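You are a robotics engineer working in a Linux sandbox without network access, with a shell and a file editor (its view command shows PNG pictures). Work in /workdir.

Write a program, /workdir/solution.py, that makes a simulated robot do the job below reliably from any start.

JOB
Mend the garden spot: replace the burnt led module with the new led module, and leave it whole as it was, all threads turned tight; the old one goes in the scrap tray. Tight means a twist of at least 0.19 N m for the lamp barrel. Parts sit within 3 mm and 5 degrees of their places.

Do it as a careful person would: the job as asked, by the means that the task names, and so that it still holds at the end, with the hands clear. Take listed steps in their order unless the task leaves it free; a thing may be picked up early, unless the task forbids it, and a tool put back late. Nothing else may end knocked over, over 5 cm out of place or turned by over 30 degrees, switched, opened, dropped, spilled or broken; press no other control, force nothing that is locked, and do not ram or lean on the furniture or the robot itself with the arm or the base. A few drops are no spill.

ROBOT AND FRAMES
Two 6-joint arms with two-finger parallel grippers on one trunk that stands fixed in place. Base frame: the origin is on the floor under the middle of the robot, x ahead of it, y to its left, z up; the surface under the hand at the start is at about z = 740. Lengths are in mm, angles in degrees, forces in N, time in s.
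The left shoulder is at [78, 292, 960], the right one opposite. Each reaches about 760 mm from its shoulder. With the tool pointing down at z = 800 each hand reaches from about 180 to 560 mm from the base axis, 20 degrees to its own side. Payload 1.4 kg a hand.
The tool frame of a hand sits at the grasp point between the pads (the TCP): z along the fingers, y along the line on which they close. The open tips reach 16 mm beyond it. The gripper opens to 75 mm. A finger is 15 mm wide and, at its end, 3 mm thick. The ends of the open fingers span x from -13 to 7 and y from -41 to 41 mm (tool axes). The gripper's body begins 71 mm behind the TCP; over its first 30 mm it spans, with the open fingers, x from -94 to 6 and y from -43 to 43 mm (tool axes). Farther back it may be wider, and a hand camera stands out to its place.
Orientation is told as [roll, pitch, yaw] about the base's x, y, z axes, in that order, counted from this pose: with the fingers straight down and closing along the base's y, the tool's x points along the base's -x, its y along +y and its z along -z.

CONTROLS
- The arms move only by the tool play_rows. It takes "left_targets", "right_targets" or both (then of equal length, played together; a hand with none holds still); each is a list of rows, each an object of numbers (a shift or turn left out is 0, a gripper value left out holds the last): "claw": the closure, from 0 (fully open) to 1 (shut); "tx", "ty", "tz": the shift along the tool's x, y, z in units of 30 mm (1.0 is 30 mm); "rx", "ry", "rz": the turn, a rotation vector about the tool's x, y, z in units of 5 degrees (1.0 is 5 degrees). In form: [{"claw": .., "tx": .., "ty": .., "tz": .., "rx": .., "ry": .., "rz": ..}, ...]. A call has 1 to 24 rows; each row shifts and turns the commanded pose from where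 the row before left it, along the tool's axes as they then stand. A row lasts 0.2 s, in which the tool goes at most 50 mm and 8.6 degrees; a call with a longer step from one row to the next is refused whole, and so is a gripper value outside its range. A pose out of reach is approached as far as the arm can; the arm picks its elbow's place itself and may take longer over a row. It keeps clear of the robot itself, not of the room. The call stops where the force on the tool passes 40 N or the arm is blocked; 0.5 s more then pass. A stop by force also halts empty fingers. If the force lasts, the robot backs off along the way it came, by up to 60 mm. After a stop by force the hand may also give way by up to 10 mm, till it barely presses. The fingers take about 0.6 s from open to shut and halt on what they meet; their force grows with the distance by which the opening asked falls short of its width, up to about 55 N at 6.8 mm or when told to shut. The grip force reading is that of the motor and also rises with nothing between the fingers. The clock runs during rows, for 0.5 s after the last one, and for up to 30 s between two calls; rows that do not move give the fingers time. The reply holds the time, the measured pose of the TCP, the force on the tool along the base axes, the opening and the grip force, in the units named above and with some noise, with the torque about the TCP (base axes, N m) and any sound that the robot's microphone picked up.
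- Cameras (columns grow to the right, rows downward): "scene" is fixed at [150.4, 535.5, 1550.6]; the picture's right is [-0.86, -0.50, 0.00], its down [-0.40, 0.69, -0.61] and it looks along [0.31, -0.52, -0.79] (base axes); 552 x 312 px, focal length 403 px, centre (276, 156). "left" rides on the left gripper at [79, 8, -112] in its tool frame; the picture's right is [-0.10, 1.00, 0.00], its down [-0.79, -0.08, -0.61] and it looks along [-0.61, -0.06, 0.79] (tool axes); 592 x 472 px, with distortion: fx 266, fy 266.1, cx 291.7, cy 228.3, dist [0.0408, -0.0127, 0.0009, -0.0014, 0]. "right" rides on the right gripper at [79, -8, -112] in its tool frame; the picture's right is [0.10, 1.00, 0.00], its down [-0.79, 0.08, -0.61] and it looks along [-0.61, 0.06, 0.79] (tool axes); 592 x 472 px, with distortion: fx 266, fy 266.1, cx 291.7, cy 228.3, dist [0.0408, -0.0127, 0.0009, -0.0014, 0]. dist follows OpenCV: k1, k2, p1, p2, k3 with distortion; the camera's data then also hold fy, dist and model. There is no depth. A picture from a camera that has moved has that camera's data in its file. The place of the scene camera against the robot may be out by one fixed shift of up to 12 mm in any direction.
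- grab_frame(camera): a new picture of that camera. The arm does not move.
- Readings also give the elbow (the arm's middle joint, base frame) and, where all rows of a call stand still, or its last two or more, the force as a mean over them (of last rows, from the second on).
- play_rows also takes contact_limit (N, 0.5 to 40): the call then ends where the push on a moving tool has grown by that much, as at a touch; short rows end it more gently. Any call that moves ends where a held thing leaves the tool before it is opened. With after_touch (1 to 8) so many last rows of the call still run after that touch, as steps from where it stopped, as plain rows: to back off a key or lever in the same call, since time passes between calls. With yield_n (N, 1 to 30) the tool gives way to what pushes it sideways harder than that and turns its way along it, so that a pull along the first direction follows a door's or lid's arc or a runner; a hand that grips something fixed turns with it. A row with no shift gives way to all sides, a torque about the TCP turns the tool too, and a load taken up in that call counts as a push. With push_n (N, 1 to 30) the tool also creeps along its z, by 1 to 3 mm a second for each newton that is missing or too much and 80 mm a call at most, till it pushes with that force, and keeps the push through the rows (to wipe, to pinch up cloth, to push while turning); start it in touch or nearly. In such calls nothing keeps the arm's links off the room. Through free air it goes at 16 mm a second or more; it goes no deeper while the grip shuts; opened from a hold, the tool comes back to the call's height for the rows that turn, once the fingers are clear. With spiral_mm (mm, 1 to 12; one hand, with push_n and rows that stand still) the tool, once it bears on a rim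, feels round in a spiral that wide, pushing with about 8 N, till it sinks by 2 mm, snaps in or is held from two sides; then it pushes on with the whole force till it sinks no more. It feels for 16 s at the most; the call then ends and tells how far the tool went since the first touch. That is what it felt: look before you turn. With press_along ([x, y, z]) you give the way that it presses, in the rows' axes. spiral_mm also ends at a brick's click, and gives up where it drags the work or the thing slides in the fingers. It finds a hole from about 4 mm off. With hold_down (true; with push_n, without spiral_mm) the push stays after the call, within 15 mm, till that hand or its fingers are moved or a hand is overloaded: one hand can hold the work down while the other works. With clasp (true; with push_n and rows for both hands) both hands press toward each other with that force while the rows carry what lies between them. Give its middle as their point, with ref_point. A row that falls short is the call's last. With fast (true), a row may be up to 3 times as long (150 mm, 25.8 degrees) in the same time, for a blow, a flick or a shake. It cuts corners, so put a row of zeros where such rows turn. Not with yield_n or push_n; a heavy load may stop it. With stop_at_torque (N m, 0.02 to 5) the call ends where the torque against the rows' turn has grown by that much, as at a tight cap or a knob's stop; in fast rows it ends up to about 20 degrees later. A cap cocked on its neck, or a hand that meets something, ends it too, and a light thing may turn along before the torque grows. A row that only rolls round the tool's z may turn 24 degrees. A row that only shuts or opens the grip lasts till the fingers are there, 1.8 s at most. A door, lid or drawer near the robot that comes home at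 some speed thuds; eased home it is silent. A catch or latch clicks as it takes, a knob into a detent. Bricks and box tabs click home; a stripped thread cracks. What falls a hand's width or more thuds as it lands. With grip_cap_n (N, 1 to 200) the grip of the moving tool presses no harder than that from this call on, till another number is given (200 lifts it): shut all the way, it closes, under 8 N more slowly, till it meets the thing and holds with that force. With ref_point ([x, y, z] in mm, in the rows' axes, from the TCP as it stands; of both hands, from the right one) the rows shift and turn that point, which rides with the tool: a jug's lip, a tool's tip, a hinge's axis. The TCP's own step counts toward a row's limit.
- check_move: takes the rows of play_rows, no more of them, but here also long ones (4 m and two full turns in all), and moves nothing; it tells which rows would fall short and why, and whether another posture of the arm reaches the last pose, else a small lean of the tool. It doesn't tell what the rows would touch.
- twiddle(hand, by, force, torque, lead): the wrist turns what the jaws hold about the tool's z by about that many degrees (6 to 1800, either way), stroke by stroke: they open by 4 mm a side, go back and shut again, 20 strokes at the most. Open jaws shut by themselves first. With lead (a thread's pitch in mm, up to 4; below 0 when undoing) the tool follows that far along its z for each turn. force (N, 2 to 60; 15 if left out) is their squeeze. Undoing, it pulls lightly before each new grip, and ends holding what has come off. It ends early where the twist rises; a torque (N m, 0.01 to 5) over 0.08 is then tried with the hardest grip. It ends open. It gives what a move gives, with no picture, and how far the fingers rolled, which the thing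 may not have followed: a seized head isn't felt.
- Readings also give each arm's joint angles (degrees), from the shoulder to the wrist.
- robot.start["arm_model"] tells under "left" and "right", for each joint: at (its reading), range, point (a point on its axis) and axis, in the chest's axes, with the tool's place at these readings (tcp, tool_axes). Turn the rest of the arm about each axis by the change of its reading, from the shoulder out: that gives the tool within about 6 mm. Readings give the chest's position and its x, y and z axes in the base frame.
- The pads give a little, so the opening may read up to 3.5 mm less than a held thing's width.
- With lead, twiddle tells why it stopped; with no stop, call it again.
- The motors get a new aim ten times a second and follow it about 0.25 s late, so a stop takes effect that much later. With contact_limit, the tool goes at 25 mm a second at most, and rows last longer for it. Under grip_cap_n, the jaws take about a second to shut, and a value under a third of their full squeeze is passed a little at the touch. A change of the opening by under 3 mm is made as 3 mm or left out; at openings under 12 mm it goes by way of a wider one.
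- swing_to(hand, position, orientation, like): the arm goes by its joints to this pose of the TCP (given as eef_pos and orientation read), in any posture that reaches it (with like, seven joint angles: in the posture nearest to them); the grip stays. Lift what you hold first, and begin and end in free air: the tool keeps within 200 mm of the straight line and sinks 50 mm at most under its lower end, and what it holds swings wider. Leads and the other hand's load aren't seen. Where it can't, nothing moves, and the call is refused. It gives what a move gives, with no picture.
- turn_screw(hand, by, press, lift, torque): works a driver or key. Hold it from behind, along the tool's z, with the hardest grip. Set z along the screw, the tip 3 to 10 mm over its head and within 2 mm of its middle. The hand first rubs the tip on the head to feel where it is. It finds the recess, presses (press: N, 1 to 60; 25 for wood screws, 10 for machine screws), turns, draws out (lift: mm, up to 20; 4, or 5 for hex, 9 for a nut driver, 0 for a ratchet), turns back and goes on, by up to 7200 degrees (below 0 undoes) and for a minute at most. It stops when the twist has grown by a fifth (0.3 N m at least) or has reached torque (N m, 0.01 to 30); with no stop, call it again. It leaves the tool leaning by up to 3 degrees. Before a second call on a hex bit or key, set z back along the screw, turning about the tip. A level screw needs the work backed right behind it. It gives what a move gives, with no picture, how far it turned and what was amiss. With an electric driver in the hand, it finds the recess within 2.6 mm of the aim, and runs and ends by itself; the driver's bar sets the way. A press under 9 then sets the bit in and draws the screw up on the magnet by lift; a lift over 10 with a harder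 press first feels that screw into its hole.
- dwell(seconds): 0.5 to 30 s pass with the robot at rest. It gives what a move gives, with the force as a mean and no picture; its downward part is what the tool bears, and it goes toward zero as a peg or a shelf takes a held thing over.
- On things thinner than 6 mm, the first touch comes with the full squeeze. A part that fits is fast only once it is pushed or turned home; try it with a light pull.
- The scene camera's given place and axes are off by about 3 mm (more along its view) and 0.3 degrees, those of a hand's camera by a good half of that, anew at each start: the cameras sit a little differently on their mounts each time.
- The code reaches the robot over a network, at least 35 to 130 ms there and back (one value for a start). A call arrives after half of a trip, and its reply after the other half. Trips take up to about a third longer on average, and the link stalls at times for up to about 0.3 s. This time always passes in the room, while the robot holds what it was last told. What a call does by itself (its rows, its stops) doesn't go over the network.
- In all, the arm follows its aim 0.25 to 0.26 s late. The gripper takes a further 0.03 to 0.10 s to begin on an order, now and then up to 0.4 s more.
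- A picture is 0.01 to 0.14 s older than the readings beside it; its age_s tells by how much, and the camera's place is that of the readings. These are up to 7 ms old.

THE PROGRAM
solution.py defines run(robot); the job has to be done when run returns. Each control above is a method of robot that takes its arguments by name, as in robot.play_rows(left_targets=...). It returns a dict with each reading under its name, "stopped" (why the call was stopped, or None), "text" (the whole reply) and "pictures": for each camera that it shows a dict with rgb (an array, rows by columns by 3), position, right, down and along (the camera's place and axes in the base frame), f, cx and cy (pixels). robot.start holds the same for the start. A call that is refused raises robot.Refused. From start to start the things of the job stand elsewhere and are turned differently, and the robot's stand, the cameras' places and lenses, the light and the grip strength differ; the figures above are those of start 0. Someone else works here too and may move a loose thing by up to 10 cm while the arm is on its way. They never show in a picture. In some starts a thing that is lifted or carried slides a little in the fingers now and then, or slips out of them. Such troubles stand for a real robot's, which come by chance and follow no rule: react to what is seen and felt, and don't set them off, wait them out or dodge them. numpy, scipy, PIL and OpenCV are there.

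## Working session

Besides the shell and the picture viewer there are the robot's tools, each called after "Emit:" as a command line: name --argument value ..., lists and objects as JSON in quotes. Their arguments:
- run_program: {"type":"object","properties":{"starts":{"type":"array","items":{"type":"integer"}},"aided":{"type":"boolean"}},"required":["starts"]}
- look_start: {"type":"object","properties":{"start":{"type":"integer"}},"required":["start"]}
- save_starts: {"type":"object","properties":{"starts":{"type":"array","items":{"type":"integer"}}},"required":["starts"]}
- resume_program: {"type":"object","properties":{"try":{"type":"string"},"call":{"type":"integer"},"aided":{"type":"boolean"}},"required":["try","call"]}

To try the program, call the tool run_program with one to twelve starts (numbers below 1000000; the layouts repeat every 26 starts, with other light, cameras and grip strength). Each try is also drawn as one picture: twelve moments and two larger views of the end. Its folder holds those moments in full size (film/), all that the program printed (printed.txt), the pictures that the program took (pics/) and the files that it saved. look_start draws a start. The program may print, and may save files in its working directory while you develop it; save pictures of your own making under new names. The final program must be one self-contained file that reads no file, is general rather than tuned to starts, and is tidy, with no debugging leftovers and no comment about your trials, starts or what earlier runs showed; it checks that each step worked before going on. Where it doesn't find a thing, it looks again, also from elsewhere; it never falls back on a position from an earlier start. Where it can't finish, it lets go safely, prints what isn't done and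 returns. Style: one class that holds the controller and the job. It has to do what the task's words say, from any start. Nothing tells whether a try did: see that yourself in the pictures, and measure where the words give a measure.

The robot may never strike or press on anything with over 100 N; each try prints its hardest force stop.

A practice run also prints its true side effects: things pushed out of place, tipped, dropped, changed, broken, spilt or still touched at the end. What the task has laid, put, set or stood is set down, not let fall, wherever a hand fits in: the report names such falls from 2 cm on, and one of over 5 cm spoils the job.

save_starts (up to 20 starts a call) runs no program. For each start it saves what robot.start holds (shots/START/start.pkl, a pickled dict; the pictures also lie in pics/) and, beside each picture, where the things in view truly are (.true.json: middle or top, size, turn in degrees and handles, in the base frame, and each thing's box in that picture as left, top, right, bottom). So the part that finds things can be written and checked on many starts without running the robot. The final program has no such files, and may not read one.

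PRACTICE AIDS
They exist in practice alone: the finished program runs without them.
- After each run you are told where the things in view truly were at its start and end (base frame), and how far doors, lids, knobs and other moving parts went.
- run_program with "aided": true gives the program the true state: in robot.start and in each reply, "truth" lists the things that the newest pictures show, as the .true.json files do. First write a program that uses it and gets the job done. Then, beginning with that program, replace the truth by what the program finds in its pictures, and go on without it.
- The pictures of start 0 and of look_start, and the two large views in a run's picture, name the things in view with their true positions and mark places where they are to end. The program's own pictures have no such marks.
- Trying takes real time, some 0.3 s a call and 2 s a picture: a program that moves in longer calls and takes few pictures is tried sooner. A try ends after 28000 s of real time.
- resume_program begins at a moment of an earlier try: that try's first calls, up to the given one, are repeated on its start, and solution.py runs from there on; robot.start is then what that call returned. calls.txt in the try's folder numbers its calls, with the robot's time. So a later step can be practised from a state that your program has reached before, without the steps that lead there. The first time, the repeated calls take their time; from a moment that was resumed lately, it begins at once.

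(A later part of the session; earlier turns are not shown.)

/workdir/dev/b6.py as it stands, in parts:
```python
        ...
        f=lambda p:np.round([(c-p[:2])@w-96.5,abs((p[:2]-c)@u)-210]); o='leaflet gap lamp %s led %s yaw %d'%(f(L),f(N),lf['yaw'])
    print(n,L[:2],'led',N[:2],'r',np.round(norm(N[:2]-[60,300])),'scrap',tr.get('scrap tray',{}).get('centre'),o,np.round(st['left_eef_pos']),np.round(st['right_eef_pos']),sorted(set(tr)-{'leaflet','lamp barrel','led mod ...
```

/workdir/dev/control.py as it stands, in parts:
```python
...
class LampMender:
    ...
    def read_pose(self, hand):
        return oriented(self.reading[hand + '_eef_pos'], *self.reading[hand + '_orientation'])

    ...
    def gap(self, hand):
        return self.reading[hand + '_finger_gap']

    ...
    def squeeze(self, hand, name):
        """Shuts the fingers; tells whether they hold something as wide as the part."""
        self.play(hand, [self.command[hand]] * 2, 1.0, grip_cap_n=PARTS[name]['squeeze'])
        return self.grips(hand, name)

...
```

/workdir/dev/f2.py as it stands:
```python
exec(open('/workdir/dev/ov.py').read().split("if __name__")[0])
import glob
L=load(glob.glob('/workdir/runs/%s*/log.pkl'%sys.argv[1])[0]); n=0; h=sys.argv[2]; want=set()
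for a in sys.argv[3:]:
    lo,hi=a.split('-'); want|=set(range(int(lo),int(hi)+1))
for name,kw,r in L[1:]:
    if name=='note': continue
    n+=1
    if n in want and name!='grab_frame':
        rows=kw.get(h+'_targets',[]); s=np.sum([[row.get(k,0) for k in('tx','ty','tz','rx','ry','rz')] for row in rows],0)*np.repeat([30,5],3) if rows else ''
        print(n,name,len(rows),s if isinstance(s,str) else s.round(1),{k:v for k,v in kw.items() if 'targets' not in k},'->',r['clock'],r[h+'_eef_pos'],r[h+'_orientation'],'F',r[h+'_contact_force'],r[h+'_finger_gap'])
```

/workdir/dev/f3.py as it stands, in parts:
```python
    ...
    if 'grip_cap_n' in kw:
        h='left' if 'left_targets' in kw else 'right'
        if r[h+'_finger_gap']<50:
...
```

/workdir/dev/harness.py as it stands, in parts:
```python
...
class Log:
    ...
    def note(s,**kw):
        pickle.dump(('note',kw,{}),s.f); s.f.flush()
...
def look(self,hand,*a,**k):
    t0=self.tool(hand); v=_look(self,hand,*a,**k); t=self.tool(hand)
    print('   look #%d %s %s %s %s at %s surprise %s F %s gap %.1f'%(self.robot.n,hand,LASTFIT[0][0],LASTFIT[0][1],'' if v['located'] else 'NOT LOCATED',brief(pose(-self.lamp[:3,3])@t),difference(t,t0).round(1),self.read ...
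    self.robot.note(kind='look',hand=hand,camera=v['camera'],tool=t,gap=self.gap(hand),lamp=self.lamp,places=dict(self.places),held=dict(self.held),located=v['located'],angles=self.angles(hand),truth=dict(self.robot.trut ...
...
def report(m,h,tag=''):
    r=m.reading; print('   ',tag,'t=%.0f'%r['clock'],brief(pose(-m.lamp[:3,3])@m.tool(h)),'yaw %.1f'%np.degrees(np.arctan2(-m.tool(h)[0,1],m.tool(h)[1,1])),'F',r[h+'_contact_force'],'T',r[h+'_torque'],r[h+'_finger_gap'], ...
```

```bash
cd /workdir/dev; cat > ld.py <<'EOF'
import pickle,glob,numpy as np,sys
np.set_printoptions(precision=2, suppress=True, linewidth=220)
def load(run,notes=False):
    f=open(f'/workdir/runs/{run}/log.pkl','rb'); out=[]
    while True:
        try: x=pickle.load(f)
        except EOFError: break
        if notes or x[0]!='note': out.append(x)
    return out
EOF
python - <<'EOF'
from ld import *
for d in sorted(glob.glob('/workdir/runs/02[45]_*')):
    run=d.split('/')[-1]; L=load(run); last=None; note=None
    L=load(run,True); n=-1
    for name,kw,r in L:
        if name=='note': note=kw; continue
        n+=1
        if 'grip_cap_n' in kw and kw['grip_cap_n']==25:
            h='left' if 'left_targets' in kw else 'right'
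            if last[h+'_finger_gap']<55:
                print(run,n,h,'z before %.1f'%(note['tool'][2,3]-740-16),'move',np.subtract(r[h+'_eef_pos'],last[h+'_eef_pos']),'gap',r[h+'_finger_gap'],'F',last[h+'_contact_force'],r[h+'_contact_force'])
        if 'left_eef_pos' in r: last=r
EOF
```

```text
024_start0 177 right z before 67.3 move [ 0.7  1.  -0.2] gap 26.6 F [-0.2, 1.0, 1.1] [0.9, 0.4, 1.8]
024_start0 211 left z before 8.3 move [ 0.9  0.5 -0.5] gap 26.6 F [-3.3, -0.4, 0.7] [0.4, 0.1, 1.6]
024_start18 185 right z before 67.7 move [-0.4 -0.1 -1.2] gap 26.9 F [0.1, 0.4, 1.1] [-2.8, -1.9, -0.1]
024_start18 219 left z before 8.1 move [-0.7 -0.4 -0.8] gap 26.9 F [-0.2, 1.0, 1.6] [-2.0, 0.2, 0.2]
025_start1 173 right z before 67.7 move [-0.9 -1.1 -2. ] gap 35.0 F [-1.7, -2.3, -0.5] [3.5, 4.7, 1.1]
025_start1 187 right z before 66.4 move [0.4 0.6 0. ] gap 26.7 F [-1.4, -2.6, -0.8] [-0.9, -0.6, -0.8]
025_start1 221 left z before 8.5 move [0.  0.1 0.1] gap 26.7 F [-0.1, -0.3, 0.6] [0.5, -0.1, 2.3]
025_start11 172 right z before 67.9 move [ 0.2 -0.2  0. ] gap 26.7 F [-1.1, -1.3, -0.1] [0.7, -0.2, -0.6]
025_start11 206 left z before 8.5 move [-0.1  0.  -0.2] gap 26.5 F [-0.7, 0.1, 0.8] [-0.8, -0.8, 1.7]
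025_start12 158 right z before 66.2 move [-0.4 -0.1 -2. ] gap 35.0 F [-2.2, -2.5, 0.7] [-5.8, -3.0, 0.5]
025_start12 186 right z before 66.8 move [-0.2 -0.3  0.3] gap 26.9 F [1.6, -0.1, 0.0] [-0.9, -1.2, 1.2]
025_start12 231 left z before 9.7 move [0.6 0.5 0.9] gap 26.5 F [0.7, 0.6, -0.9] [0.1, 0.4, -0.5]
025_start2 157 right z before 67.0 move [ 0.   0.2 -0.2] gap 26.7 F [1.8, 1.7, 0.6] [0.7, 1.3, 0.1]
025_start2 191 left z before 7.5 move [ 0.  -0.5 -2.4] gap 27.0 F [0.2, -0.2, 0.8] [-1.2, 0.0, -0.2]
025_start2 235 left z before 66.6 move [ 0.1 -0.7 -0.7] gap 26.5 F [0.2, -1.0, 0.5] [1.4, 0.9, 0.6]
025_start24 176 right z before 66.7 move [ 1.2 -0.5  1.2] gap 26.4 F [0.0, -0.8, 0.6] [-2.3, -2.7, 1.0]
025_start24 210 left z before 8.4 move [ 0.2 -0.4 -0.4] gap 26.8 F [-0.1, -1.2, 1.2] [-0.7, -0.7, 1.5]
025_start4 173 right z before 67.8 move [2.2 1.3 2. ] gap 26.6 F [0.5, 0.8, 0.3] [0.4, -0.4, 0.8]
025_start4 207 left z before 8.2 move [-0.6  0.2 -0.4] gap 26.4 F [-0.2, 0.0, 1.9] [-0.2, -0.3, -0.2]
025_start7 163 right z before 66.1 move [-0.9 -1.  -2.9] gap 33.8 F [-0.3, -0.3, 0.8] [-1.1, 0.6, -0.1]
025_start7 177 right z before 66.9 move [ 0.5  0.  -1.2] gap 26.6 F [0.0, -0.5, 1.1] [0.1, -0.1, 3.5]
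025_start7 211 left z before 8.1 move [-0.4  0.3 -0.6] gap 26.6 F [0.4, 0.3, 1.1] [0.5, 0.2, 2.2]
025_start9 171 right z before 67.3 move [ 0.6  0.3 -0.4] gap 27.0 F [-0.4, 0.2, 0.1] [-2.9, -2.1, 1.0]
025_start9 212 left z before 12.0 move [-1.2  0.1  0.4] gap 26.6 F [3.1, 0.7, -0.1] [1.6, 0.5, -0.3]
```

```bash
cd /workdir/runs; grep -n -A62 "^> lower_onto_lamp" 025_start2/trace.txt | head -90 | cut -c1-200
```

```text
179:> lower_onto_lamp (left) t=325 #195
180-      truth module[462, 43, 830] t0 y-11|
181-   look #198 left 405 0.94  at [ -0.4  -1.7 101.4]/1.0 surprise [ 1.  -0.9  2.  -0.3 -0.2 -0.1] F [-3.0, 2.0, 0.1] gap 26.9
182-   measure new led [ 2.4  0.6 82.6]/1.4 53 0.93 [-0.   0.   0.3  0.5 -0.3  0. ]
183-      truth module[458, 44, 820] t1 y-10|
184-      truth module[458, 43, 817] t1 y-10|
185-   glide [12  9] [-0.7  0.5  0.8  0.3  0.2 -0. ]
186-   look #202 left 396 0.94  at [-3.6 -1.8 88.5]/1.8 surprise [-0.5 -0.1 -0.2 -0.1 -0.  -0.2] F [-3.3, 1.9, 0.2] gap 26.9
187-   measure new led [-1.5  0.1 70.1]/0.1 52 0.93 [-0.3 -0.4  0.5 -0.1 -0.1 -0. ]
188-      truth module[460, 43, 816] t1 y-10|
189-   settle 1 [-0.1  0.3  0.1  0.1  0.  -0.2]
190-   look #205 left 396 0.93  at [-2.2 -1.9 87.7]/1.8 surprise [ 0.  -0.3  0.1 -0.   0.   0.1] F [-2.9, 1.2, -0.4] gap 26.9
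191-   measure new led [-0.2 -0.1 69.4]/0.0 49 0.88 [-0.1 -0.1  0.2 -0.1 -0.1 -0. ]
192-      truth module[460, 44, 810] t2 y-10|
193-   look #208 left 397 0.92  at [-2.2 -0.8 81.6]/2.6 surprise [ 0.8  1.   1.1 -0.3  0.1  0.2] F [-0.8, 1.9, 8.2] gap 27.0
194-   measure new led [-0.6  0.6 63.6]/1.0 49 0.94 [-0.2 -0.2  0.3 -0.1  0.1 -0. ]
195-    FEEL t=342 [-2.2 -0.8 81.6]/2.6 yaw 47.9 F [-0.8, 1.9, 8.2] T [0.14, 0.02, -0.03] 27.0 21.2
196-      truth module[460, 44, 810] t3 y-9|
197-      #209 play_rows ['the left tool went since the first touch: [0.3, 0.3, 0.3]'] 
198-    felt t=360 [-2.9 -0.7 81.1]/3.9 yaw 49.0 F [3.1, 0.6, 12.5] T [0.2, 0.03, -0.03] 26.9 21.6
199-   look #212 left 395 0.93  at [-2.  -0.5 82. ]/4.1 surprise [ 0.9  0.3  0.8 -0.3  0.   0.2] F [3.5, 0.1, 12.6] gap 26.9
200-   measure new led [-0.8  0.3 64.5]/2.7 44 0.86 [-0.3 -0.2  0.5 -0.1  0.2 -0. ]
201-    FEEL t=362 [-2.  -0.5 82. ]/4.1 yaw 49.2 F [3.5, 0.1, 12.6] T [0.2, 0.04, 0.02] 26.9 22.1
202-      truth module[460, 44, 811] t2 y-9|
203-      #213 play_rows ['the left tool went since the first touch: [-0.1, 0.1, 0.2]'] 
204-    felt t=380 [-2.4 -0.3 82.4]/3.8 yaw 48.7 F [2.9, -0.4, 11.1] T [0.19, 0.03, -0.05] 26.9 21.8
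205-   look #216 left 400 0.94  at [-2.3 -0.3 82.2]/3.8 surprise [ 0.2  0.  -0.2  0.  -0.2 -0.1] F [3.3, -0.3, 10.5] gap 26.9
206-   measure new led [-0.7  0.4 64.7]/2.6 49 0.92 [-0.   0.  -0.  -0.1  0.2 -0. ]
207-    FEEL t=382 [-2.3 -0.3 82.2]/3.8 yaw 48.6 F [3.3, -0.3, 10.5] T [0.15, 0.03, -0.03] 26.9 21.8
208-      #217 play_rows ['the left tool went since the first touch: [-0.3, 0.0, 0.1]'] 
209-      truth module[460, 44, 811] t3 y-9|
210-    felt t=400 [-2.8 -0.3 82.5]/3.8 yaw 48.8 F [2.7, -0.3, 11.0] T [0.18, 0.03, -0.03] 27.0 21.7
211-   lower_onto_lamp (left) -> True
212-> release (left) t=400 #218
213-      truth module[460, 43, 807] t0 y-8|
214-   look #222 left 414 0.95  at [-7.3  2.2 97.2]/2.9 surprise [-1.7  0.7 -2.4  0.3  0.3  0.1] F [0.2, 0.5, 0.2] gap 50.0
215-   measure new led [-2.1 -1.4 64.6]/1.7 30 0.91 [-1.  -1.9 -0.3  1.5  1.9 -0. ]
216-   sits_on_lamp (left,new led,60) -> False
217-> fetch (left,new led,[451.8   52.09 800.  ]) t=404 #222
218-> grip (left,new led,[451.8   52.09 800.  ]) t=404 #222
219-   lean_for (left,new led,[451.8   52.09 800.  ],[451.8   52.09 800.  ]) -> 0
220-   look #226 left 429 0.94  at [ -2.6   0.9 101. ]/1.2 surprise [ 0.3 -0.6  0.9  0.1  0.1  0. ] F [-2.6, 1.6, -0.3] gap 50.0
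221-   glide [16 11] [-0.9  0.8 -0.3  0.5  0.4 -0.2]
222-   look #230 left 436 0.95  at [-1.6  0.7 93.4]/0.7 surprise [-0.7 -0.1  0.2  0.1 -0.  -0.1] F [-2.4, 1.7, -0.3] gap 50.0
223-   glide [6 0] [-0.1  0.3  0.5  0.2 -0.2 -0.1]
224-   look #234 left 429 0.94  at [-0.3  0.1 82.6]/0.4 surprise [-0.3 -0.2 -0.4  0.1 -0.1 -0.1] F [0.2, -1.0, 0.5] gap 50.0
225-      truth module[461, 43, 807] t0 y-9|
226-   grip (left,new led,[451.8   52.09 800.  ]) -> True
227-> lift (left) t=419 #235
228-      truth module[462, 42, 813] t0 y-9|
229-      truth module[461, 42, 822] t0 y-9|
230-   glide [18.] [ 0.7 -0.  -1.9  0.1  0.1  0. ]
231-   look #239 left 419 0.95  at [ 0.7 -0.8 97.1]/0.4 surprise [ 0.2 -0.2 -0.9  0.   0.2  0. ] F [-0.4, -0.8, -1.1] gap 26.5
232-   measure new led [ 1.1 -0.5 75.4]/0.6 51 0.94 [ 0.1 -0.1  0.3  0.4 -0.4 -0. ]
233-   lift (left) -> True
234:> lower_onto_lamp (left) t=423 #239
235-      truth module[458, 44, 820] t1 y-9|
236-   look #242 left 413 0.95  at [-2.4  0.7 94.3]/0.7 surprise [-0.1  0.   0.3  0.   0.1  0. ] F [3.0, -0.5, -0.2] gap 26.5
237-   measure new led [-2.1  1.1 72.8]/0.8 49 0.92 [ 0.  -0.1  0.1 -0.  -0.3 -0. ]
238-      truth module[457, 45, 818] t1 y-9|
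239-      truth module[458, 44, 817] t1 y-9|
240-   glide [12  9] [-0.9  1.8  0.2  0.6  0.1 -0. ]
241-   look #246 left 405 0.93  at [-1.9  0.9 91.6]/0.4 surprise [-0.6 -0.9  0.9 -0.  -0.  -0.2] F [-2.4, 0.7, 0.5] gap 26.5
242-   measure new led [-1.6  1.  70.2]/0.6 50 0.96 [-0.1 -0.1  0.1 -0.  -0.2 -0. ]
243-      truth module[459, 44, 817] t1 y-9|
244-      truth module[460, 44, 817] t1 y-9|
245-      truth module[461, 43, 818] t1 y-9|
246-      truth module[461, 43, 817] t1 y-9|
247-   settle 4 [ 0.6 -0.1  1.  -0.1 -0.3 -0.1]
248-   look #252 left 419 0.94  at [ 0.8  0.5 91.6]/0.3 surprise [ 0.3  0.5  0.2  0.  -0.1  0.1] F [-0.3, 0.3, 0.2] gap 26.5
249-   measure new led [ 1.   0.3 70.4]/0.5 51 0.91 [-0.1 -0.1  0.2 -0.  -0.1  0. ]
250-      truth module[463, 41, 815] t1 y-9|
251-      truth module[461, 42, 813] t1 y-8|
252-      truth module[461, 43, 813] t1 y-8|
253-   settle 4 [ 0.5 -0.2 -1.7 -0.2  0.1  0.1]
254-   look #258 left 411 0.93  at [ 0.7  0.1 87.8]/0.9 surprise [ 0.3  0.2 -0.7 -0.   0.1 -0. ] F [2.1, -1.7, -0.8] gap 26.5
255-   measure new led [ 0.5 -0.4 66.8]/0.4 47 0.87 [-0.2 -0.2  0.3 -0.1  0.   0. ]
256-      truth module[460, 43, 808] t1 y-8|
257-   look #261 left 411 0.94  at [-0.4  0.2 82.1]/0.9 surprise [ 0.1  0.7  1.2 -0.1 -0.1  0.1] F [-0.2, 0.9, 1.6] gap 26.5
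258-   measure new led [-0.6 -0.2 60.9]/0.7 31 0.94 [ 0.1  0.1 -0.2 -0.2  0.2 -0. ]
259-   lower_onto_lamp (left) -> True
260-> release (left) t=444 #261
261-      truth module[460, 43, 807] t0 y-8|
262-   look #265 left 431 0.94  at [  0.    0.  105.9]/1.2 surprise [ 0.4  0.6 -0.5 -0.1  0.1  0.1] F [0.4, -0.5, -0.7] gap 50.5
263-   measure new led [-0.4 -0.1 61.2]/0.7 28 0.97 [ 0.1  0.1  0.3  0.7 -1.1  0. ]
264-   sits_on_lamp (left,new led,60) -> True
265-SAVED c265.pkl at 265
266-> put_on (optics) t=448 #265
267-> fetch (left,optics,[451.8   52.09 800.  ]) t=448 #265
268-> locate (left,optics,[344.87  16.31 740.35]) t=448 #265
```

```bash
cd /workdir/runs; awk '/^> put_on \(barrel/{f=1} f' 025_start24/trace.txt | grep -v "^   glide\|lean_for" | sed -n 20,110p | cut -c1-200
```

```text
   lift (left) -> True
> lower_onto_lamp (left) t=461 #304
      truth barrel[410, 44, 905] t1 y-56|
      truth barrel[410, 43, 905] t1 y-56|
   look #307 left 263 0.95  at [  0.1   0.8 180.4]/0.7 surprise [-0.7  0.7  0.7  0.  -0.6  0.3] F [-2.2, 2.6, -0.9] gap 53.5
   measure barrel [  0.4  -0.  130.4]/0.8 123 0.76 [-0.1  0.1 -0.1  0.1  0.   0. ]
      truth barrel[411, 43, 902] t1 y-57|
      truth barrel[409, 44, 900] t0 y-57|
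   look #311 left 253 0.96  at [ -1.1   0.9 174.6]/0.6 surprise [ 0.1  0.3 -0.4  0.2  0.2  0.1] F [0.7, -0.5, -0.4] gap 53.5
   measure barrel [ -1.5   0.8 124.6]/0.4 138 0.85 [ 0.2 -0.  -0.1 -0.  -0.1 -0. ]
      truth barrel[410, 42, 900] t0 y-57|
      truth barrel[409, 43, 898] t0 y-57|
   settle 2 [-0.5  0.3 -0.2  0.2  0.4  0.1]
   look #315 left 298 0.96  at [ -0.1   0.2 173.6]/0.9 surprise [ 0.4 -0.3 -0.3 -0.1  0.3 -0.1] F [0.8, -0.9, -1.3] gap 53.5
   measure barrel [ -0.8   0.  123.6]/0.7 136 0.83 [-0.1  0.   0.   0.   0.  -0. ]
      truth louvre[413, 43, 854] t4 y-90| barrel[405, 48, 890] t11 y-56| lens[413, 43, 843] t3 y-90| reflector[412, 43, 820] t3 y-90|
      #316 play_rows [] stopped in row 6 (left hand): the force on the tool changed by as much as was asked; the c
      truth louvre[412, 42, 852] t0 y-89| barrel[407, 46, 893] t12 y-56| lens[411, 43, 842] t0 y-89| reflector[411, 43, 819] t0 y-90|
   look #318 left 259 0.96  at [ -3.4   3.3 167.1]/1.2 surprise [ 2.  -1.4  2.1 -0.3 -0.9 -0.1] F [1.2, -0.7, -1.0] gap 53.2
   measure barrel None 60 0.37 [ 1.6 -2.1 -1.7 -1.9 -2.1 -0. ]
    FEEL t=479 [ -3.4   3.3 167.1]/1.2 yaw -35.5 F [1.2, -0.7, -1.0] T [-0.02, -0.02, 0.02] 53.2 31.0
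      truth module[409, 43, 808] t2 y-153| louvre[397, 47, 853] t10 y-85| barrel[401, 46, 830] t11 y-56| lens[399, 47, 843] t10 y-88| reflector[404, 45, 820] t10 y-88|
      #319 play_rows ['the left tool went since the first touch: [-3.2, -1.4, -6.2]'] stopped in row 2 (left hand): it sank and bears again, or is held from two sides; the comm
    felt t=500 [-10.4   1.7 102.7]/3.6 yaw -36.1 F [0.8, 0.1, 1.6] T [0.0, 0.0, 0.01] 53.2 31.5
   look #322 left 230 0.98  at [-10.7   3.  103.1]/3.7 surprise [-0.4  1.3  0.5  0.1 -0.1  0.1] F [1.2, 0.9, 1.2] gap 53.2
   measure barrel None 74 0.48 [-0.9  0.6  2.2 -2.5 -3.4 -0. ]
   lower_onto_lamp (left) -> True
> release (left) t=501 #322
      truth module[410, 43, 807] t0 y-153| louvre[411, 42, 852] t0 y-85| barrel[410, 43, 831] t0 y-58| lens[411, 42, 842] t0 y-88| reflector[411, 42, 819] t0 y-88|
   look #326 left 200 0.94  at [-10.2   2.5 154.7]/3.7 surprise [-1.6 -0.7 -0.5  0.2  0.3 -0.1] F [0.6, 0.0, -1.4] gap 75.0
   measure barrel None 29 0.26 [ 1.3  0.2  1.4 -0.1 -2.9 -0. ]
   sits_on_lamp (left,barrel,56) -> False
> fetch (left,barrel,[409.12  53.08 796.  ]) t=506 #326
> locate (left,barrel,[399.55  58.72 793.16]) t=506 #326
   look #329 left 206 0.97  at [-25.5  14.8 177.4]/0.2 surprise [-1.6 -0.4  0.1 -0.3 -0.1 -0.3] F [2.2, -1.7, 0.8] gap 75.0
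   measure barrel None 25 0.24 [-1.1  1.6 -1.4 -0.9 -1.1 -0. ]
   measure barrel None 19 0.3 [ 0.8 -0.3 -0.2 -0.1  0.8  0. ]
   measure barrel None 18 0.56 [ 0.   0.4 -0.   0.2 -0.1 -0. ]
   measure barrel None 18 0.26 [ 2.1  2.6 -0.2 -0.  -0.1  0. ]
   measure barrel None 14 0.25 [-0.2  2.9 -0.2 -0.1  0.5  0. ]
   measure barrel None 0 0.0 [0. 0. 0. 0. 0. 0.]
   look #332 left 212 0.98  at [-38.2  26.3 205. ]/9.5 surprise [-1.1  0.5  0.6 -0.2 -0.1 -0.2] F [1.5, -1.2, 0.5] gap 75.0
   measure barrel [ 0.  -0.2 55.3]/0.2 100 0.96 [ 9.6 -5.9  2.1 -0.1  0.1 -0. ]
> grip (left,barrel,[409.12  53.08 796.  ]) t=514 #332
   look #336 left 275 0.94  at [ -0.3   1.3 157.6]/0.4 surprise [-0.1  0.8  0.8  0.  -0.2  0.1] F [-2.5, 2.0, 0.0] gap 75.0
   look #340 left 300 0.93  at [ -0.2   1.1 118.1]/0.4 surprise [ 0.5  1.4  0.2 -0.   0.1  0.1] F [0.5, -0.5, -0.2] gap 75.0
   look #344 left 305 0.91  at [  0.5   0.7 105. ]/0.2 surprise [ 0.3  0.5 -0.3  0.1  0.1  0.1] F [-1.0, 0.3, 0.8] gap 75.0
   grip (left,barrel,[409.12  53.08 796.  ]) -> True
> lift (left) t=531 #345
      truth barrel[412, 42, 836] t0 y-58|
      truth barrel[411, 43, 857] t0 y-58|
      truth barrel[410, 43, 881] t0 y-58|
      truth louvre[412, 42, 852] t0 y-86| barrel[411, 42, 906] t1 y-58|
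   look #351 left 279 0.94  at [  1.7   0.1 178.2]/0.2 surprise [-0.  -1.1 -0.7  0.  -0.   0. ] F [-0.5, 1.0, -2.0] gap 53.5
   measure barrel [  0.1  -0.9 131.1]/0.5 119 0.73 [-0.4 -0.6  0.8 -0.2 -0.1 -0. ]
   lift (left) -> True
> lower_onto_lamp (left) t=539 #351
      truth barrel[412, 43, 908] t1 y-82|
   look #354 left 284 0.95  at [  3.8  -0.2 180. ]/0.4 surprise [ 1.1 -0.   0.2  0.1  0.   0.3] F [-2.6, 2.2, -2.6] gap 53.5
   measure barrel [  2.2  -0.4 133. ]/0.6 133 0.76 [ 0.2 -0.   0.  -0.  -0.1  0. ]
      truth barrel[409, 45, 901] t0 y-83|
      truth barrel[409, 44, 900] t0 y-83|
      truth barrel[409, 44, 899] t0 y-83|
   look #358 left 289 0.97  at [  0.9   0.8 171.7]/0.5 surprise [-0.3  0.5 -0.3  0.1  0.2 -0. ] F [0.3, -0.4, -0.9] gap 53.5
   measure barrel [ -1.3   0.9 124.7]/0.2 137 0.81 [ 0.  -0.   0.1 -0.  -0.  -0. ]
      truth barrel[411, 43, 899] t0 y-83|
   settle 1 [ 0.5 -0.4  0.1 -0.1  0.1  0. ]
   look #361 left 291 0.95  at [  2.9  -0.7 171.4]/0.2 surprise [ 0.3 -0.2  0.4 -0.  -0.1 -0. ] F [-3.4, 1.2, -2.2] gap 53.5
   measure barrel [  0.8  -0.7 124.4]/0.1 131 0.79 [-0.1  0.  -0.   0.   0.1 -0. ]
      truth barrel[410, 43, 898] t0 y-83|
   settle 1 [ 0.3  0.1 -0.5  0.   0.2 -0. ]
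   look #364 left 287 0.96  at [  1.7  -0.1 170. ]/0.5 surprise [-0.7 -0.1 -0.5  0.1  0.1 -0. ] F [1.3, 0.4, -0.4] gap 53.5
   measure barrel [ -0.6   0.1 123.2]/0.3 144 0.86 [ 0.  -0.   0.1  0.  -0.1 -0. ]
      truth louvre[408, 44, 852] t0 y-83| barrel[408, 44, 833] t4 y-84| lens[409, 44, 842] t0 y-87| reflector[409, 44, 819] t0 y-87|
      #365 play_rows [] stopped in row 24 (left hand): the force on the tool changed by as much as was asked; the 
   look #367 left 309 0.97  at [ -0.7   0.1 104.7]/1.2 surprise [-0.2  0.1  0.3  0.1 -0.1 -0.1] F [-0.3, -0.6, 0.6] gap 53.2
   measure barrel [-0.3 -0.3 57.9]/3.6 112 0.7 [ 3.3 -0.7 -0.  -1.1 -4.4  0. ]
   lower_onto_lamp (left) -> True
> release (left) t=559 #367
      truth louvre[409, 43, 852] t0 y-83| barrel[410, 43, 831] t0 y-85|
   look #371 left 271 0.96  at [ -0.8  -0.  160.7]/1.7 surprise [-0.9 -0.1  0.8  0.1  0.3 -0. ] F [-1.9, 0.6, -0.6] gap 75.0
   measure barrel [-0.5 -0.2 57.3]/0.3 107 0.83 [-0.1  0.1 -0.6  1.2  3.5  0. ]
   sits_on_lamp (left,barrel,56) -> True
SAVED c371.pkl at 371
> screw_on (left) t=564 #371
   stroke_range (left) -> ([409.1  53.1 842. ]/0.0,80)
   look #375 left 248 0.93  at [ -3.5   3.8 150. ]/1.9 surprise [ 0.5  1.5 -1.   0.1  0.5  0.1] F [2.7, -1.8, 1.0] gap 75.0
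   look #379 left 287 0.95  at [ -0.7  -1.9 105.9]/0.5 surprise [ 0.1  0.4  1.1 -0.1  0.  -0.1] F [0.2, -0.2, 1.0] gap 75.0
   settle 2 [-1.1 -0.4 -0.8 -0.2  0.2  0.1]
    swung -80 t=588 [  1.6  -0.1 107.1]/0.6 yaw -113.4 F [-0.2, 0.2, -0.2] T [-0.2, -0.44, 0.06] 52.8 31.2
   settle 1 [-0.9  0.3 -0.8 -0.1 -0.1  0.8]
```

```bash
cd /workdir/runs; for r in 024_start0 024_start18 025_start{1,2,4,7,9,11,12}; do f=$r/trace.txt; [ -f $f ] || f=$r/printed.txt; echo == $r; awk '/sits_on_lamp \(left,optics/{print p} {p=$0} /^> put_on \(barrel/{g=1} g&&/^> lower_onto/{f=1} /^> screw_on/{f=0;g=0} f' $f | grep "measure\|FEEL\|felt\|#.*play\|louvre" | tail -12 | cut -c1-150; done
```

```text
== 024_start0
   measure optics [-1.2  0.2 60.7]/0.6 103 0.97 [ 0.   0.1 -0.5 -0.1  0.4 -0. ]
   measure barrel [ -1.1  -1.4 127.6]/0.4 140 0.79 [-0.2 -0.1 -0.1 -0.1  0.1  0. ]
   measure barrel [ -1.6  -0.1 125.1]/0.6 136 0.8 [-0.   0.   0.1 -0.   0.   0. ]
   measure barrel [ -1.5   0.4 118.8]/0.6 129 0.81 [ 0.1  0.  -0.1  0.1 -0.  -0. ]
   measure barrel [  2.8  -0.5 127.6]/0.7 144 0.82 [-0.1 -0.   0.  -0.   0.  -0. ]
   measure barrel [  0.9   0.3 125.1]/0.1 137 0.78 [ 0. -0. -0.  0.  0. -0.]
      truth louvre[508, 94, 852] t0 y-89| barrel[508, 94, 832] t3 y-44| lens[508, 94, 842] t0 y-90| reflector[509, 94, 819] t0 y-90|
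   measure barrel [-0.1 -0.  57.4]/2.5 149 0.83 [ 1.1 -0.4 -0.  -0.8 -1.9  0. ]
      truth louvre[509, 94, 852] t0 y-89| barrel[510, 93, 831] t0 y-44| lens[509, 93, 842] t0 y-90| reflector[509, 93, 819] t0 y-90|
   measure barrel [-0.3  0.1 56.3]/0.1 125 0.91 [-0.2  0.1 -1.1  1.2  2.2  0. ]
== 024_start18
   measure optics [ 0.8  0.3 61.2]/0.8 109 0.99 [ 0.6  0.4 -1.   0.7  0.5 -0. ]
   measure barrel [  1.5  -5.5 133.2]/0.7 126 0.75 [ 0.   0.2  0.   0.1 -0.   0. ]
   measure barrel [ -2.2   1.8 121.3]/0.6 142 0.84 [-0.2  0.3  0.2  0.1  0.1 -0. ]
   measure barrel [ -0.2   1.1 122.9]/0.3 127 0.79 [ 0.1 -0.2 -0.1 -0.1 -0.   0. ]
   measure barrel [  0.9   0.1 124.4]/0.1 132 0.8 [ 0.1 -0.1 -0.1 -0.  -0.  -0. ]
      truth louvre[409, -56, 852] t0 y-170| barrel[410, -57, 831] t0 y-41| lens[409, -57, 842] t0 y-171|
   measure barrel [-0.3  0.2 56.3]/0.2 130 0.79 [-0.2  0.  -0.2  0.1  0.2 -0. ]
   measure barrel [-0.2  0.2 55.9]/0.3 122 0.91 [ 0.   0.1 -0.4 -0.  -0.1  0. ]
== 025_start1
   measure optics [-0.6  0.1 60.3]/0.8 110 0.98 [ 0.2 -0.3 -0.7  0.1  0.3  0. ]
   measure barrel [  0.3  -3.2 130.1]/0.3 128 0.74 [ 0.1 -0.  -0.3  0.  -0.1  0. ]
   measure barrel [ -0.4  -0.2 125.1]/0.2 130 0.78 [-0.1  0.   0.1  0.   0.  -0. ]
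      truth louvre[359, 94, 852] t0 y-90| barrel[360, 93, 831] t0 y-46|
   measure barrel [-0.2  0.2 56.8]/0.4 129 0.75 [-0.5  0.5  0.3  0.5  0.6 -0. ]
   measure barrel [-0.1 -0.1 56.5]/0.5 115 0.88 [ 0.1 -0.2 -0.3 -0.   0.1  0. ]
== 025_start2
   measure barrel [ -0.6  -1.2 125.7]/0.7 134 0.8 [-0.1  0.   0.  -0.   0.   0. ]
   measure barrel [ -2.7   0.5 121.9]/0.7 135 0.82 [ 0.  -0.1 -0.  -0.   0.   0. ]
   measure barrel [ -0.4  -0.8 124.7]/0.2 133 0.79 [-0.   0.1  0.   0.   0.   0. ]
   measure barrel [ -0.4  -0.8 124.5]/0.1 139 0.82 [-0.1 -0.   0.  -0.  -0.  -0. ]
      truth louvre[460, 43, 852] t0 y-89| barrel[461, 43, 834] t1 y-47| lens[460, 43, 842] t0 y-90|
      truth louvre[460, 44, 852] t0 y-89|
   measure barrel [ 1.2  0.4 58.7]/0.7 138 0.87 [-0.2  0.   0.1  0.   0.1 -0. ]
    FEEL t=559 [ -0.4   1.3 108.6]/15.7 yaw -32.3 F [-0.4, -0.3, -0.1] T [0.01, 0.01, 0.03] 52.9 27.1
      #355 play_rows ['the left tool went since the first touch: [0.1, -0.1, -2.7]'] 
    felt t=578 [ -2.8  -0.4 103. ]/18.1 yaw -33.4 F [-2.4, 1.7, 4.6] T [-0.03, -0.13, 0.07] 52.8 27.3
   measure barrel [-0.1  0.1 56.3]/0.1 151 0.86 [-2.5  1.1  2.2  1.3  3.2 -0. ]
   measure barrel [-0.2  0.3 56.2]/0.1 128 0.91 [-0.1  0.2 -0.1 -0.1 -0.1  0. ]
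== 025_start4
   measure optics [-1.   1.1 61.4]/0.8 114 1.0 [ 0.3 -0.2 -0.5  0.   0.1  0. ]
   measure barrel [  4.5  -0.7 127.9]/0.7 126 0.75 [ 0.1  0.2 -2.   0.1 -0.1  0. ]
   measure barrel [  0.4   1.3 124.6]/0.7 130 0.82 [-0.   0.1 -0.1  0.1  0.1  0. ]
   measure barrel [  0.4  -0.1 124.7]/0.1 120 0.77 [-0.1  0.   0.1  0.   0.  -0. ]
      truth louvre[409, 94, 852] t0 y-90| barrel[410, 93, 831] t0 y-44|
   measure barrel [-0.3  0.1 56.5]/0.4 128 0.77 [-0.5  0.3 -0.2  0.4  0.7  0. ]
   measure barrel [-0.3  0.1 56.9]/0.3 118 0.89 [-0.   0.1  0.3 -0.1 -0.1 -0. ]
== 025_start7
   measure optics [-0.2 -0.  61.8]/1.0 111 0.99 [-0.   0.1  0.1  0.3  0.5  0. ]
   measure barrel [ -0.8  -2.  132.6]/1.2 126 0.76 [-0.1 -0.1 -0.1 -0.1  0.1 -0. ]
   measure barrel [ -2.5  -0.2 123.7]/0.5 133 0.81 [ 0.1 -0.   0.1 -0.  -0.1  0. ]
   measure barrel [ -0.1   0.6 123.3]/0.1 130 0.81 [-0.1  0.   0.1 -0.   0.1 -0. ]
      truth louvre[360, -7, 852] t0 y-90| barrel[360, -7, 831] t0 y-47|
   measure barrel [ 0.  -0.  56.8]/0.7 132 0.8 [-0.4  0.1 -0.2  0.1  0.4  0. ]
   measure barrel [-0.   0.1 57. ]/0.5 112 0.84 [-0.   0.1  0.3 -0.2 -0.2  0. ]
== 025_start9
   measure barrel [  2.    0.8 123.5]/0.1 120 0.82 [ 0.   0.1 -0.1  0.   0.   0. ]
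   measure barrel [  1.    0.3 123.6]/0.1 116 0.79 [ 0.   0.  -0.1 -0.   0.  -0. ]
   measure barrel [  1.9  -1.7 127.6]/0.9 119 0.78 [-0.1 -0.   0.1  0.  -0.   0. ]
      truth louvre[461, 92, 852] t0 y-90| barrel[460, 93, 894] t1 y32|
      #355 play_rows [] stopped in row 6 (left hand): the force on the tool changed by as much as was asked; the c
   measure barrel [  1.7  -1.  117.9]/1.2 117 0.79 [ 1.3  0.8 -0.1  1.  -1.5  0. ]
    FEEL t=511 [  0.1  -1.7 168.7]/0.8 yaw 24.7 F [-4.3, 1.1, -1.4] T [-0.03, -0.03, 0.03] 53.3 27.9
      truth lens[459, 93, 842] t0 y-90| louvre[459, 93, 852] t0 y-90| barrel[460, 93, 831] t0 y35| reflector[459, 93, 819] t0 y-90|
      #358 play_rows ['the left tool went since the first touch: [-0.4, -0.1, -4.3]'] 
    felt t=534 [ -1.    0.3 101.8]/1.5 yaw 22.2 F [3.1, -1.1, 11.7] T [0.11, -0.19, -0.18] 52.9 28.2
   measure barrel [-0.1 -0.3 56.1]/0.4 132 0.84 [-1.6 -0.1  3.8 -0.2  2.5 -0. ]
   measure barrel [-0.2 -0.2 56.1]/0.2 118 0.92 [-0.1  0.1  0.1  0.2 -0.2 -0. ]
== 025_start11
   measure barrel [  0.4  -3.  127.4]/1.6 130 0.81 [-0.1  0.1 -0.1  0.   0.1  0. ]
   measure barrel [  0.7   0.8 124.6]/0.4 130 0.83 [ 0.  -0.1 -0.1  0.   0.  -0. ]
   measure barrel [ -0.3   0.7 124. ]/0.2 130 0.83 [ 0.  0.  0. -0. -0. -0.]
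      truth lens[355, 47, 843] t6 y-88| louvre[353, 48, 854] t6 y-87| barrel[355, 46, 834] t11 y20| reflector[357, 45, 821] t6 y-87|
      #313 play_rows [] stopped in row 24 (left hand): the force on the tool changed by as much as was asked; the 
   measure barrel None 57 0.36 [ 1.2 -1.8 -1.3 -1.9 -2.4  0. ]
    FEEL t=464 [ -6.6   4.6 107. ]/0.2 yaw -37.7 F [1.4, -0.5, 1.0] T [0.08, 0.03, -0.04] 52.7 31.0
      truth lens[359, 44, 842] t0 y-84| louvre[359, 44, 852] t0 y-83| barrel[359, 44, 832] t3 y20| reflector[360, 44, 819] t0 y-82|
      #316 play_rows ['the left tool went since the first touch: [4.2, -2.4, -3.1]'] 
    felt t=483 [ -1.7   0.7 102.1]/0.7 yaw -37.6 F [-1.7, 1.9, 6.2] T [-0.25, -0.05, -0.02] 52.7 30.6
   measure barrel [-0.2 -0.  56.5]/0.6 126 0.82 [ 1.7 -0.7  1.9 -0.5 -1.8 -0. ]
   measure barrel [-0.1  0.1 57. ]/0.7 110 0.81 [ 0.   0.1  0.5 -0.   0.2  0. ]
== 025_start12
   measure optics [ 1.3  0.3 59.8]/0.3 126 1.0 [ 0.3  0.1 -1.4  0.5  0.  -0. ]
   measure barrel [ -2.   -2.5 127.2]/0.6 142 0.86 [-0.1 -0.  -0.1  0.1  0.   0. ]
   measure barrel [ -1.7   2.  120.1]/0.7 132 0.84 [ 0.2 -0.2 -0.1 -0.1 -0.   0. ]
   measure barrel [  0.1   0.9 124.1]/0.1 143 0.85 [-0.3  0.2  0.1  0.1  0.1  0. ]
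   measure barrel [  0.6   0.5 124.9]/0.3 144 0.85 [ 0.   0.1  0.   0.  -0.1  0. ]
      truth louvre[460, -6, 852] t0 y-88| barrel[460, -6, 835] t1 y-41| lens[460, -6, 842] t0 y-88|
   measure barrel [ 1.   0.1 58.7]/0.7 131 0.82 [-0.  -0.1 -0.  -0.1  0.2 -0. ]
    FEEL t=506 [ -1.4   2.2 108.3]/21.5 yaw -35.0 F [-1.1, 0.9, -2.0] T [0.01, 0.03, 0.02] 53.0 28.2
      #338 play_rows ['the left tool went since the first touch: [0.7, -0.5, -2.3]'] 
    felt t=525 [ -3.5  -0.  102.1]/26.7 yaw -35.3 F [4.3, -1.8, 6.6] T [0.03, 0.14, -0.02] 52.7 25.9
   measure barrel [ 0.2 -0.2 56.2]/0.4 131 0.77 [-5.2  3.8  2.   3.7  5.3 -0. ]
   measure barrel [ 0.2  0.1 55.2]/0.6 143 0.95 [-0.1  0.2 -1.   0.1  0.2  0. ]
```

```bash
cd /workdir/dev; python - <<'EOF'
from ld import *
S={'open free':[],'dwell':[],'squeeze':[]}
for d in sorted(glob.glob('/workdir/runs/02[45]_*')):
    run=d.split('/')[-1]; L=load(run); last=None
    for name,kw,r in L:
        if name=='play_rows':
            h='left' if 'left_targets' in kw else 'right'; rows=kw[h+'_targets']
            mv=np.subtract(r[h+'_eef_pos'],last[h+'_eef_pos'])
            if len(rows)==1 and 'claw' in rows[0] and last[h+'_grasp_force']<5: S['open free'].append([*mv,r[h+'_finger_gap']-last[h+'_finger_gap']])
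            if 'grip_cap_n' in kw: S['squeeze'].append([*mv,r[h+'_finger_gap']-last[h+'_finger_gap']])
        if name=='dwell': S['dwell'].append([*np.subtract(r[h+'_eef_pos'],last[h+'_eef_pos']),0])
        if 'left_eef_pos' in r: last=r
for k,v in S.items():
    v=np.array(v); print(k,len(v),v.mean(0),v.std(0),np.percentile(abs(v),[50,90,100],axis=0).round(1).tolist())
print(np.array(S['open free'])[:40])
EOF
```

```text
open free 106 [-0.14  0.14 -0.08 -2.38] [ 0.61  0.37  0.46 10.67] [[0.1, 0.1, 0.1, 0.0], [1.2, 0.7, 0.6, 15.5], [2.5, 1.4, 2.5, 25.1]]
dwell 748 [-0.02  0.01  0.01  0.  ] [0.71 0.47 0.36 0.  ] [[0.1, 0.1, 0.1, 0.0], [1.3, 0.8, 0.5, 0.0], [4.4, 2.3, 2.6, 0.0]]
squeeze 228 [  0.04  -0.03  -0.07 -21.88] [1.04 0.82 1.18 1.  ] [[0.6, 0.5, 0.5, 21.8], [1.7, 1.3, 2.0, 23.1], [3.7, 2.7, 5.3, 24.0]]
[[ -0.1   0.   -0.1   0. ]
 [  0.    0.    0.1   0. ]
 [ -0.7   0.4  -0.5   0. ]
 [ -0.2  -0.1   0.9  -9.7]
 [  0.   -0.1  -0.1 -24.9]
 [ -2.5   0.1  -2.5 -15.5]
 [  0.4   0.2   0.2  14.7]
 [ -1.1   0.7  -2.1   9.4]
 [  0.1  -0.1   0.2   0. ]
 [  0.    0.   -0.1   0. ]
 [ -0.1   0.    0.    0. ]
 [  0.    0.    0.    0. ]
 [  0.1  -0.2   0.    0. ]
 [ -0.9   1.2   0.4 -10.1]
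 [  0.   -0.4  -0.2 -25. ]
 [  0.2  -0.1  -0.1 -15. ]
 [  0.1  -0.1   0.2  15. ]
 [ -1.    0.2  -1.1   9.5]
 [  0.    0.    0.1   0. ]
 [  0.    0.1   0.    0. ]
 [  0.    0.    0.    0. ]
 [ -0.1   0.   -0.1   0. ]
 [  0.3   0.4  -0.2   0. ]
 [ -1.6   1.4   0.5  -9.9]
 [  0.3   0.1   0.5 -24.7]
 [  0.    0.   -0.1   0. ]
 [  1.8   0.7   0.2 -15.5]
 [ -0.2   0.1  -0.1  14.9]
 [ -0.4   0.8  -0.9   9.6]
 [  0.1  -0.1   0.2   0. ]
 [ -0.1   0.   -0.1   0. ]
 [ -0.1   0.1  -0.1   0. ]
 [ -0.1   0.   -0.1   0. ]
 [  0.4   0.5   0.    0. ]
 [ -1.1   0.6   0.3  -9.9]
 [ -0.3   0.1  -0.2 -25. ]
 [ -0.6   0.5  -1.  -14.9]
 [  0.1   0.5  -0.3  15.1]
 [  0.1  -0.4   0.2   9.7]
 [  0.1  -0.1   0.1   0. ]]
```

```bash
cd /workdir/dev; python - <<'EOF'
from ld import *
import collections
S=collections.defaultdict(list)
for d in sorted(glob.glob('/workdir/runs/02[45]_*')):
    run=d.split('/')[-1]; L=load(run); last=None; prev=None
    for name,kw,r in L:
        if name=='dwell' and prev and prev[0]=='play_rows':
            h='left' if 'left_targets' in prev[1] else 'right'; rows=prev[1][h+'_targets']
            tot=sum(np.linalg.norm([x.get(k,0) for k in('tx','ty','tz')])*30 for x in rows)
            key='<4' if tot<4 else '<10' if tot<10 else '<40' if tot<40 else 'big'
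            S[key].append(np.linalg.norm(np.subtract(r[h+'_eef_pos'],last[h+'_eef_pos'])))
        if 'left_eef_pos' in r: last=r
        prev=(name,kw,r)
for k,v in S.items(): print(k,len(v),np.percentile(v,[25,50,75,90,100]))
EOF
python f2.py 024_start18 left 227-248
```

```text
big 306 [0.1  0.31 1.16 1.96 5.16]
<10 158 [0.1  0.17 0.32 0.83 3.84]
<40 155 [0.1  0.2  0.78 2.31 3.68]
<4 129 [0.1  0.14 0.24 0.72 2.44]
227 play_rows 3 [-1.4 -0.6  6.4  0.9  0.9  0.1] {} -> 363.4 [409.4, -67.3, 839.1] [-4.3, 3.5, 34.5] F [2.8, -2.8, 0.1] 26.9
228 play_rows 2 [0.6 0.6 2.  0.2 0.1 0.2] {} -> 364.4 [409.1, -68.0, 837.7] [-4.4, 3.4, 34.5] F [1.6, -1.4, 0.0] 26.9
229 dwell 0  {'seconds': 0.6} -> 365.6 [409.2, -68.1, 837.7] [-4.4, 3.4, 34.5] F [2.0, -1.0, -0.7] 26.9
231 play_rows 2 [-0.3  0.7 -0.   0.1  0.2  0.1] {} -> 367.0 [409.1, -68.2, 838.0] [-4.5, 3.6, 34.5] F [-1.1, 1.3, -0.2] 26.9
232 play_rows 2 [-0.1  0.7  0.1  0.   0.   0.2] {} -> 368.0 [409.8, -67.7, 838.6] [-4.5, 3.6, 34.5] F [2.1, -1.6, 0.1] 26.9
233 play_rows 2 [-0.1 -1.7 -1.6  0.5 -0.1  0.2] {} -> 369.0 [409.5, -67.5, 838.8] [-4.7, 4.0, 34.5] F [-0.9, 0.7, -0.9] 26.9
234 play_rows 2 [ 0.  -0.8 -0.6  0.2 -0.2  0.2] {} -> 370.0 [409.0, -69.0, 838.7] [-5.2, 3.8, 33.9] F [4.0, -2.4, 0.3] 26.9
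235 dwell 0  {'seconds': 0.6} -> 371.2 [409.2, -69.1, 838.8] [-5.3, 3.7, 33.9] F [2.9, -2.5, -0.5] 26.9
237 play_rows 2 [ 0.5  0.8 -0.2 -0.4 -0.  -0. ] {} -> 372.6 [410.5, -70.4, 843.6] [-5.7, 3.6, 33.8] F [-2.5, 2.1, 0.2] 26.9
238 play_rows 2 [ 0.1  2.   2.3 -0.5  0.  -0.1] {} -> 373.6 [408.6, -68.9, 840.5] [-5.2, 3.7, 33.9] F [-3.0, 2.7, -0.6] 26.9
239 play_rows 2 [-0.2  0.7  1.  -0.3 -0.  -0.1] {} -> 374.6 [407.2, -67.3, 838.7] [-4.7, 3.9, 34.0] F [2.5, -1.4, -0.2] 26.9
240 play_rows 2 [-0.2 -0.4  0.2 -0.1 -0.1 -0. ] {} -> 375.6 [408.1, -67.8, 839.3] [-4.9, 3.8, 33.9] F [-2.2, 2.6, -0.6] 26.9
241 dwell 0  {'seconds': 0.6} -> 376.8 [408.1, -67.8, 839.3] [-4.9, 3.8, 33.9] F [-2.5, 1.6, -0.9] 26.9
243 play_rows 2 [-0.5  0.7  1.7 -0.3  0.1 -0.1] {} -> 378.2 [408.7, -68.2, 838.9] [-4.8, 3.8, 34.0] F [-3.4, 2.2, 0.4] 26.9
244 play_rows 2 [-0.1  0.7  0.8 -0.2 -0.  -0. ] {} -> 379.2 [407.3, -66.7, 837.1] [-4.4, 4.0, 34.0] F [-0.7, 0.2, -0.5] 26.9
245 play_rows 2 [-0.2 -0.4  0.   0.  -0.1 -0. ] {} -> 380.2 [408.7, -68.6, 838.0] [-4.5, 3.6, 33.9] F [-1.9, 2.4, -0.1] 26.9
246 play_rows 2 [-0.2  0.9  0.4 -0.   0.1 -0.1] {} -> 381.2 [405.8, -65.7, 833.2] [-3.6, 3.9, 34.0] F [2.2, -2.6, 0.5] 26.9
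247 dwell 0  {'seconds': 0.6} -> 382.4 [405.9, -65.7, 833.2] [-3.7, 3.9, 34.0] F [2.7, -2.1, -1.0] 26.9
```

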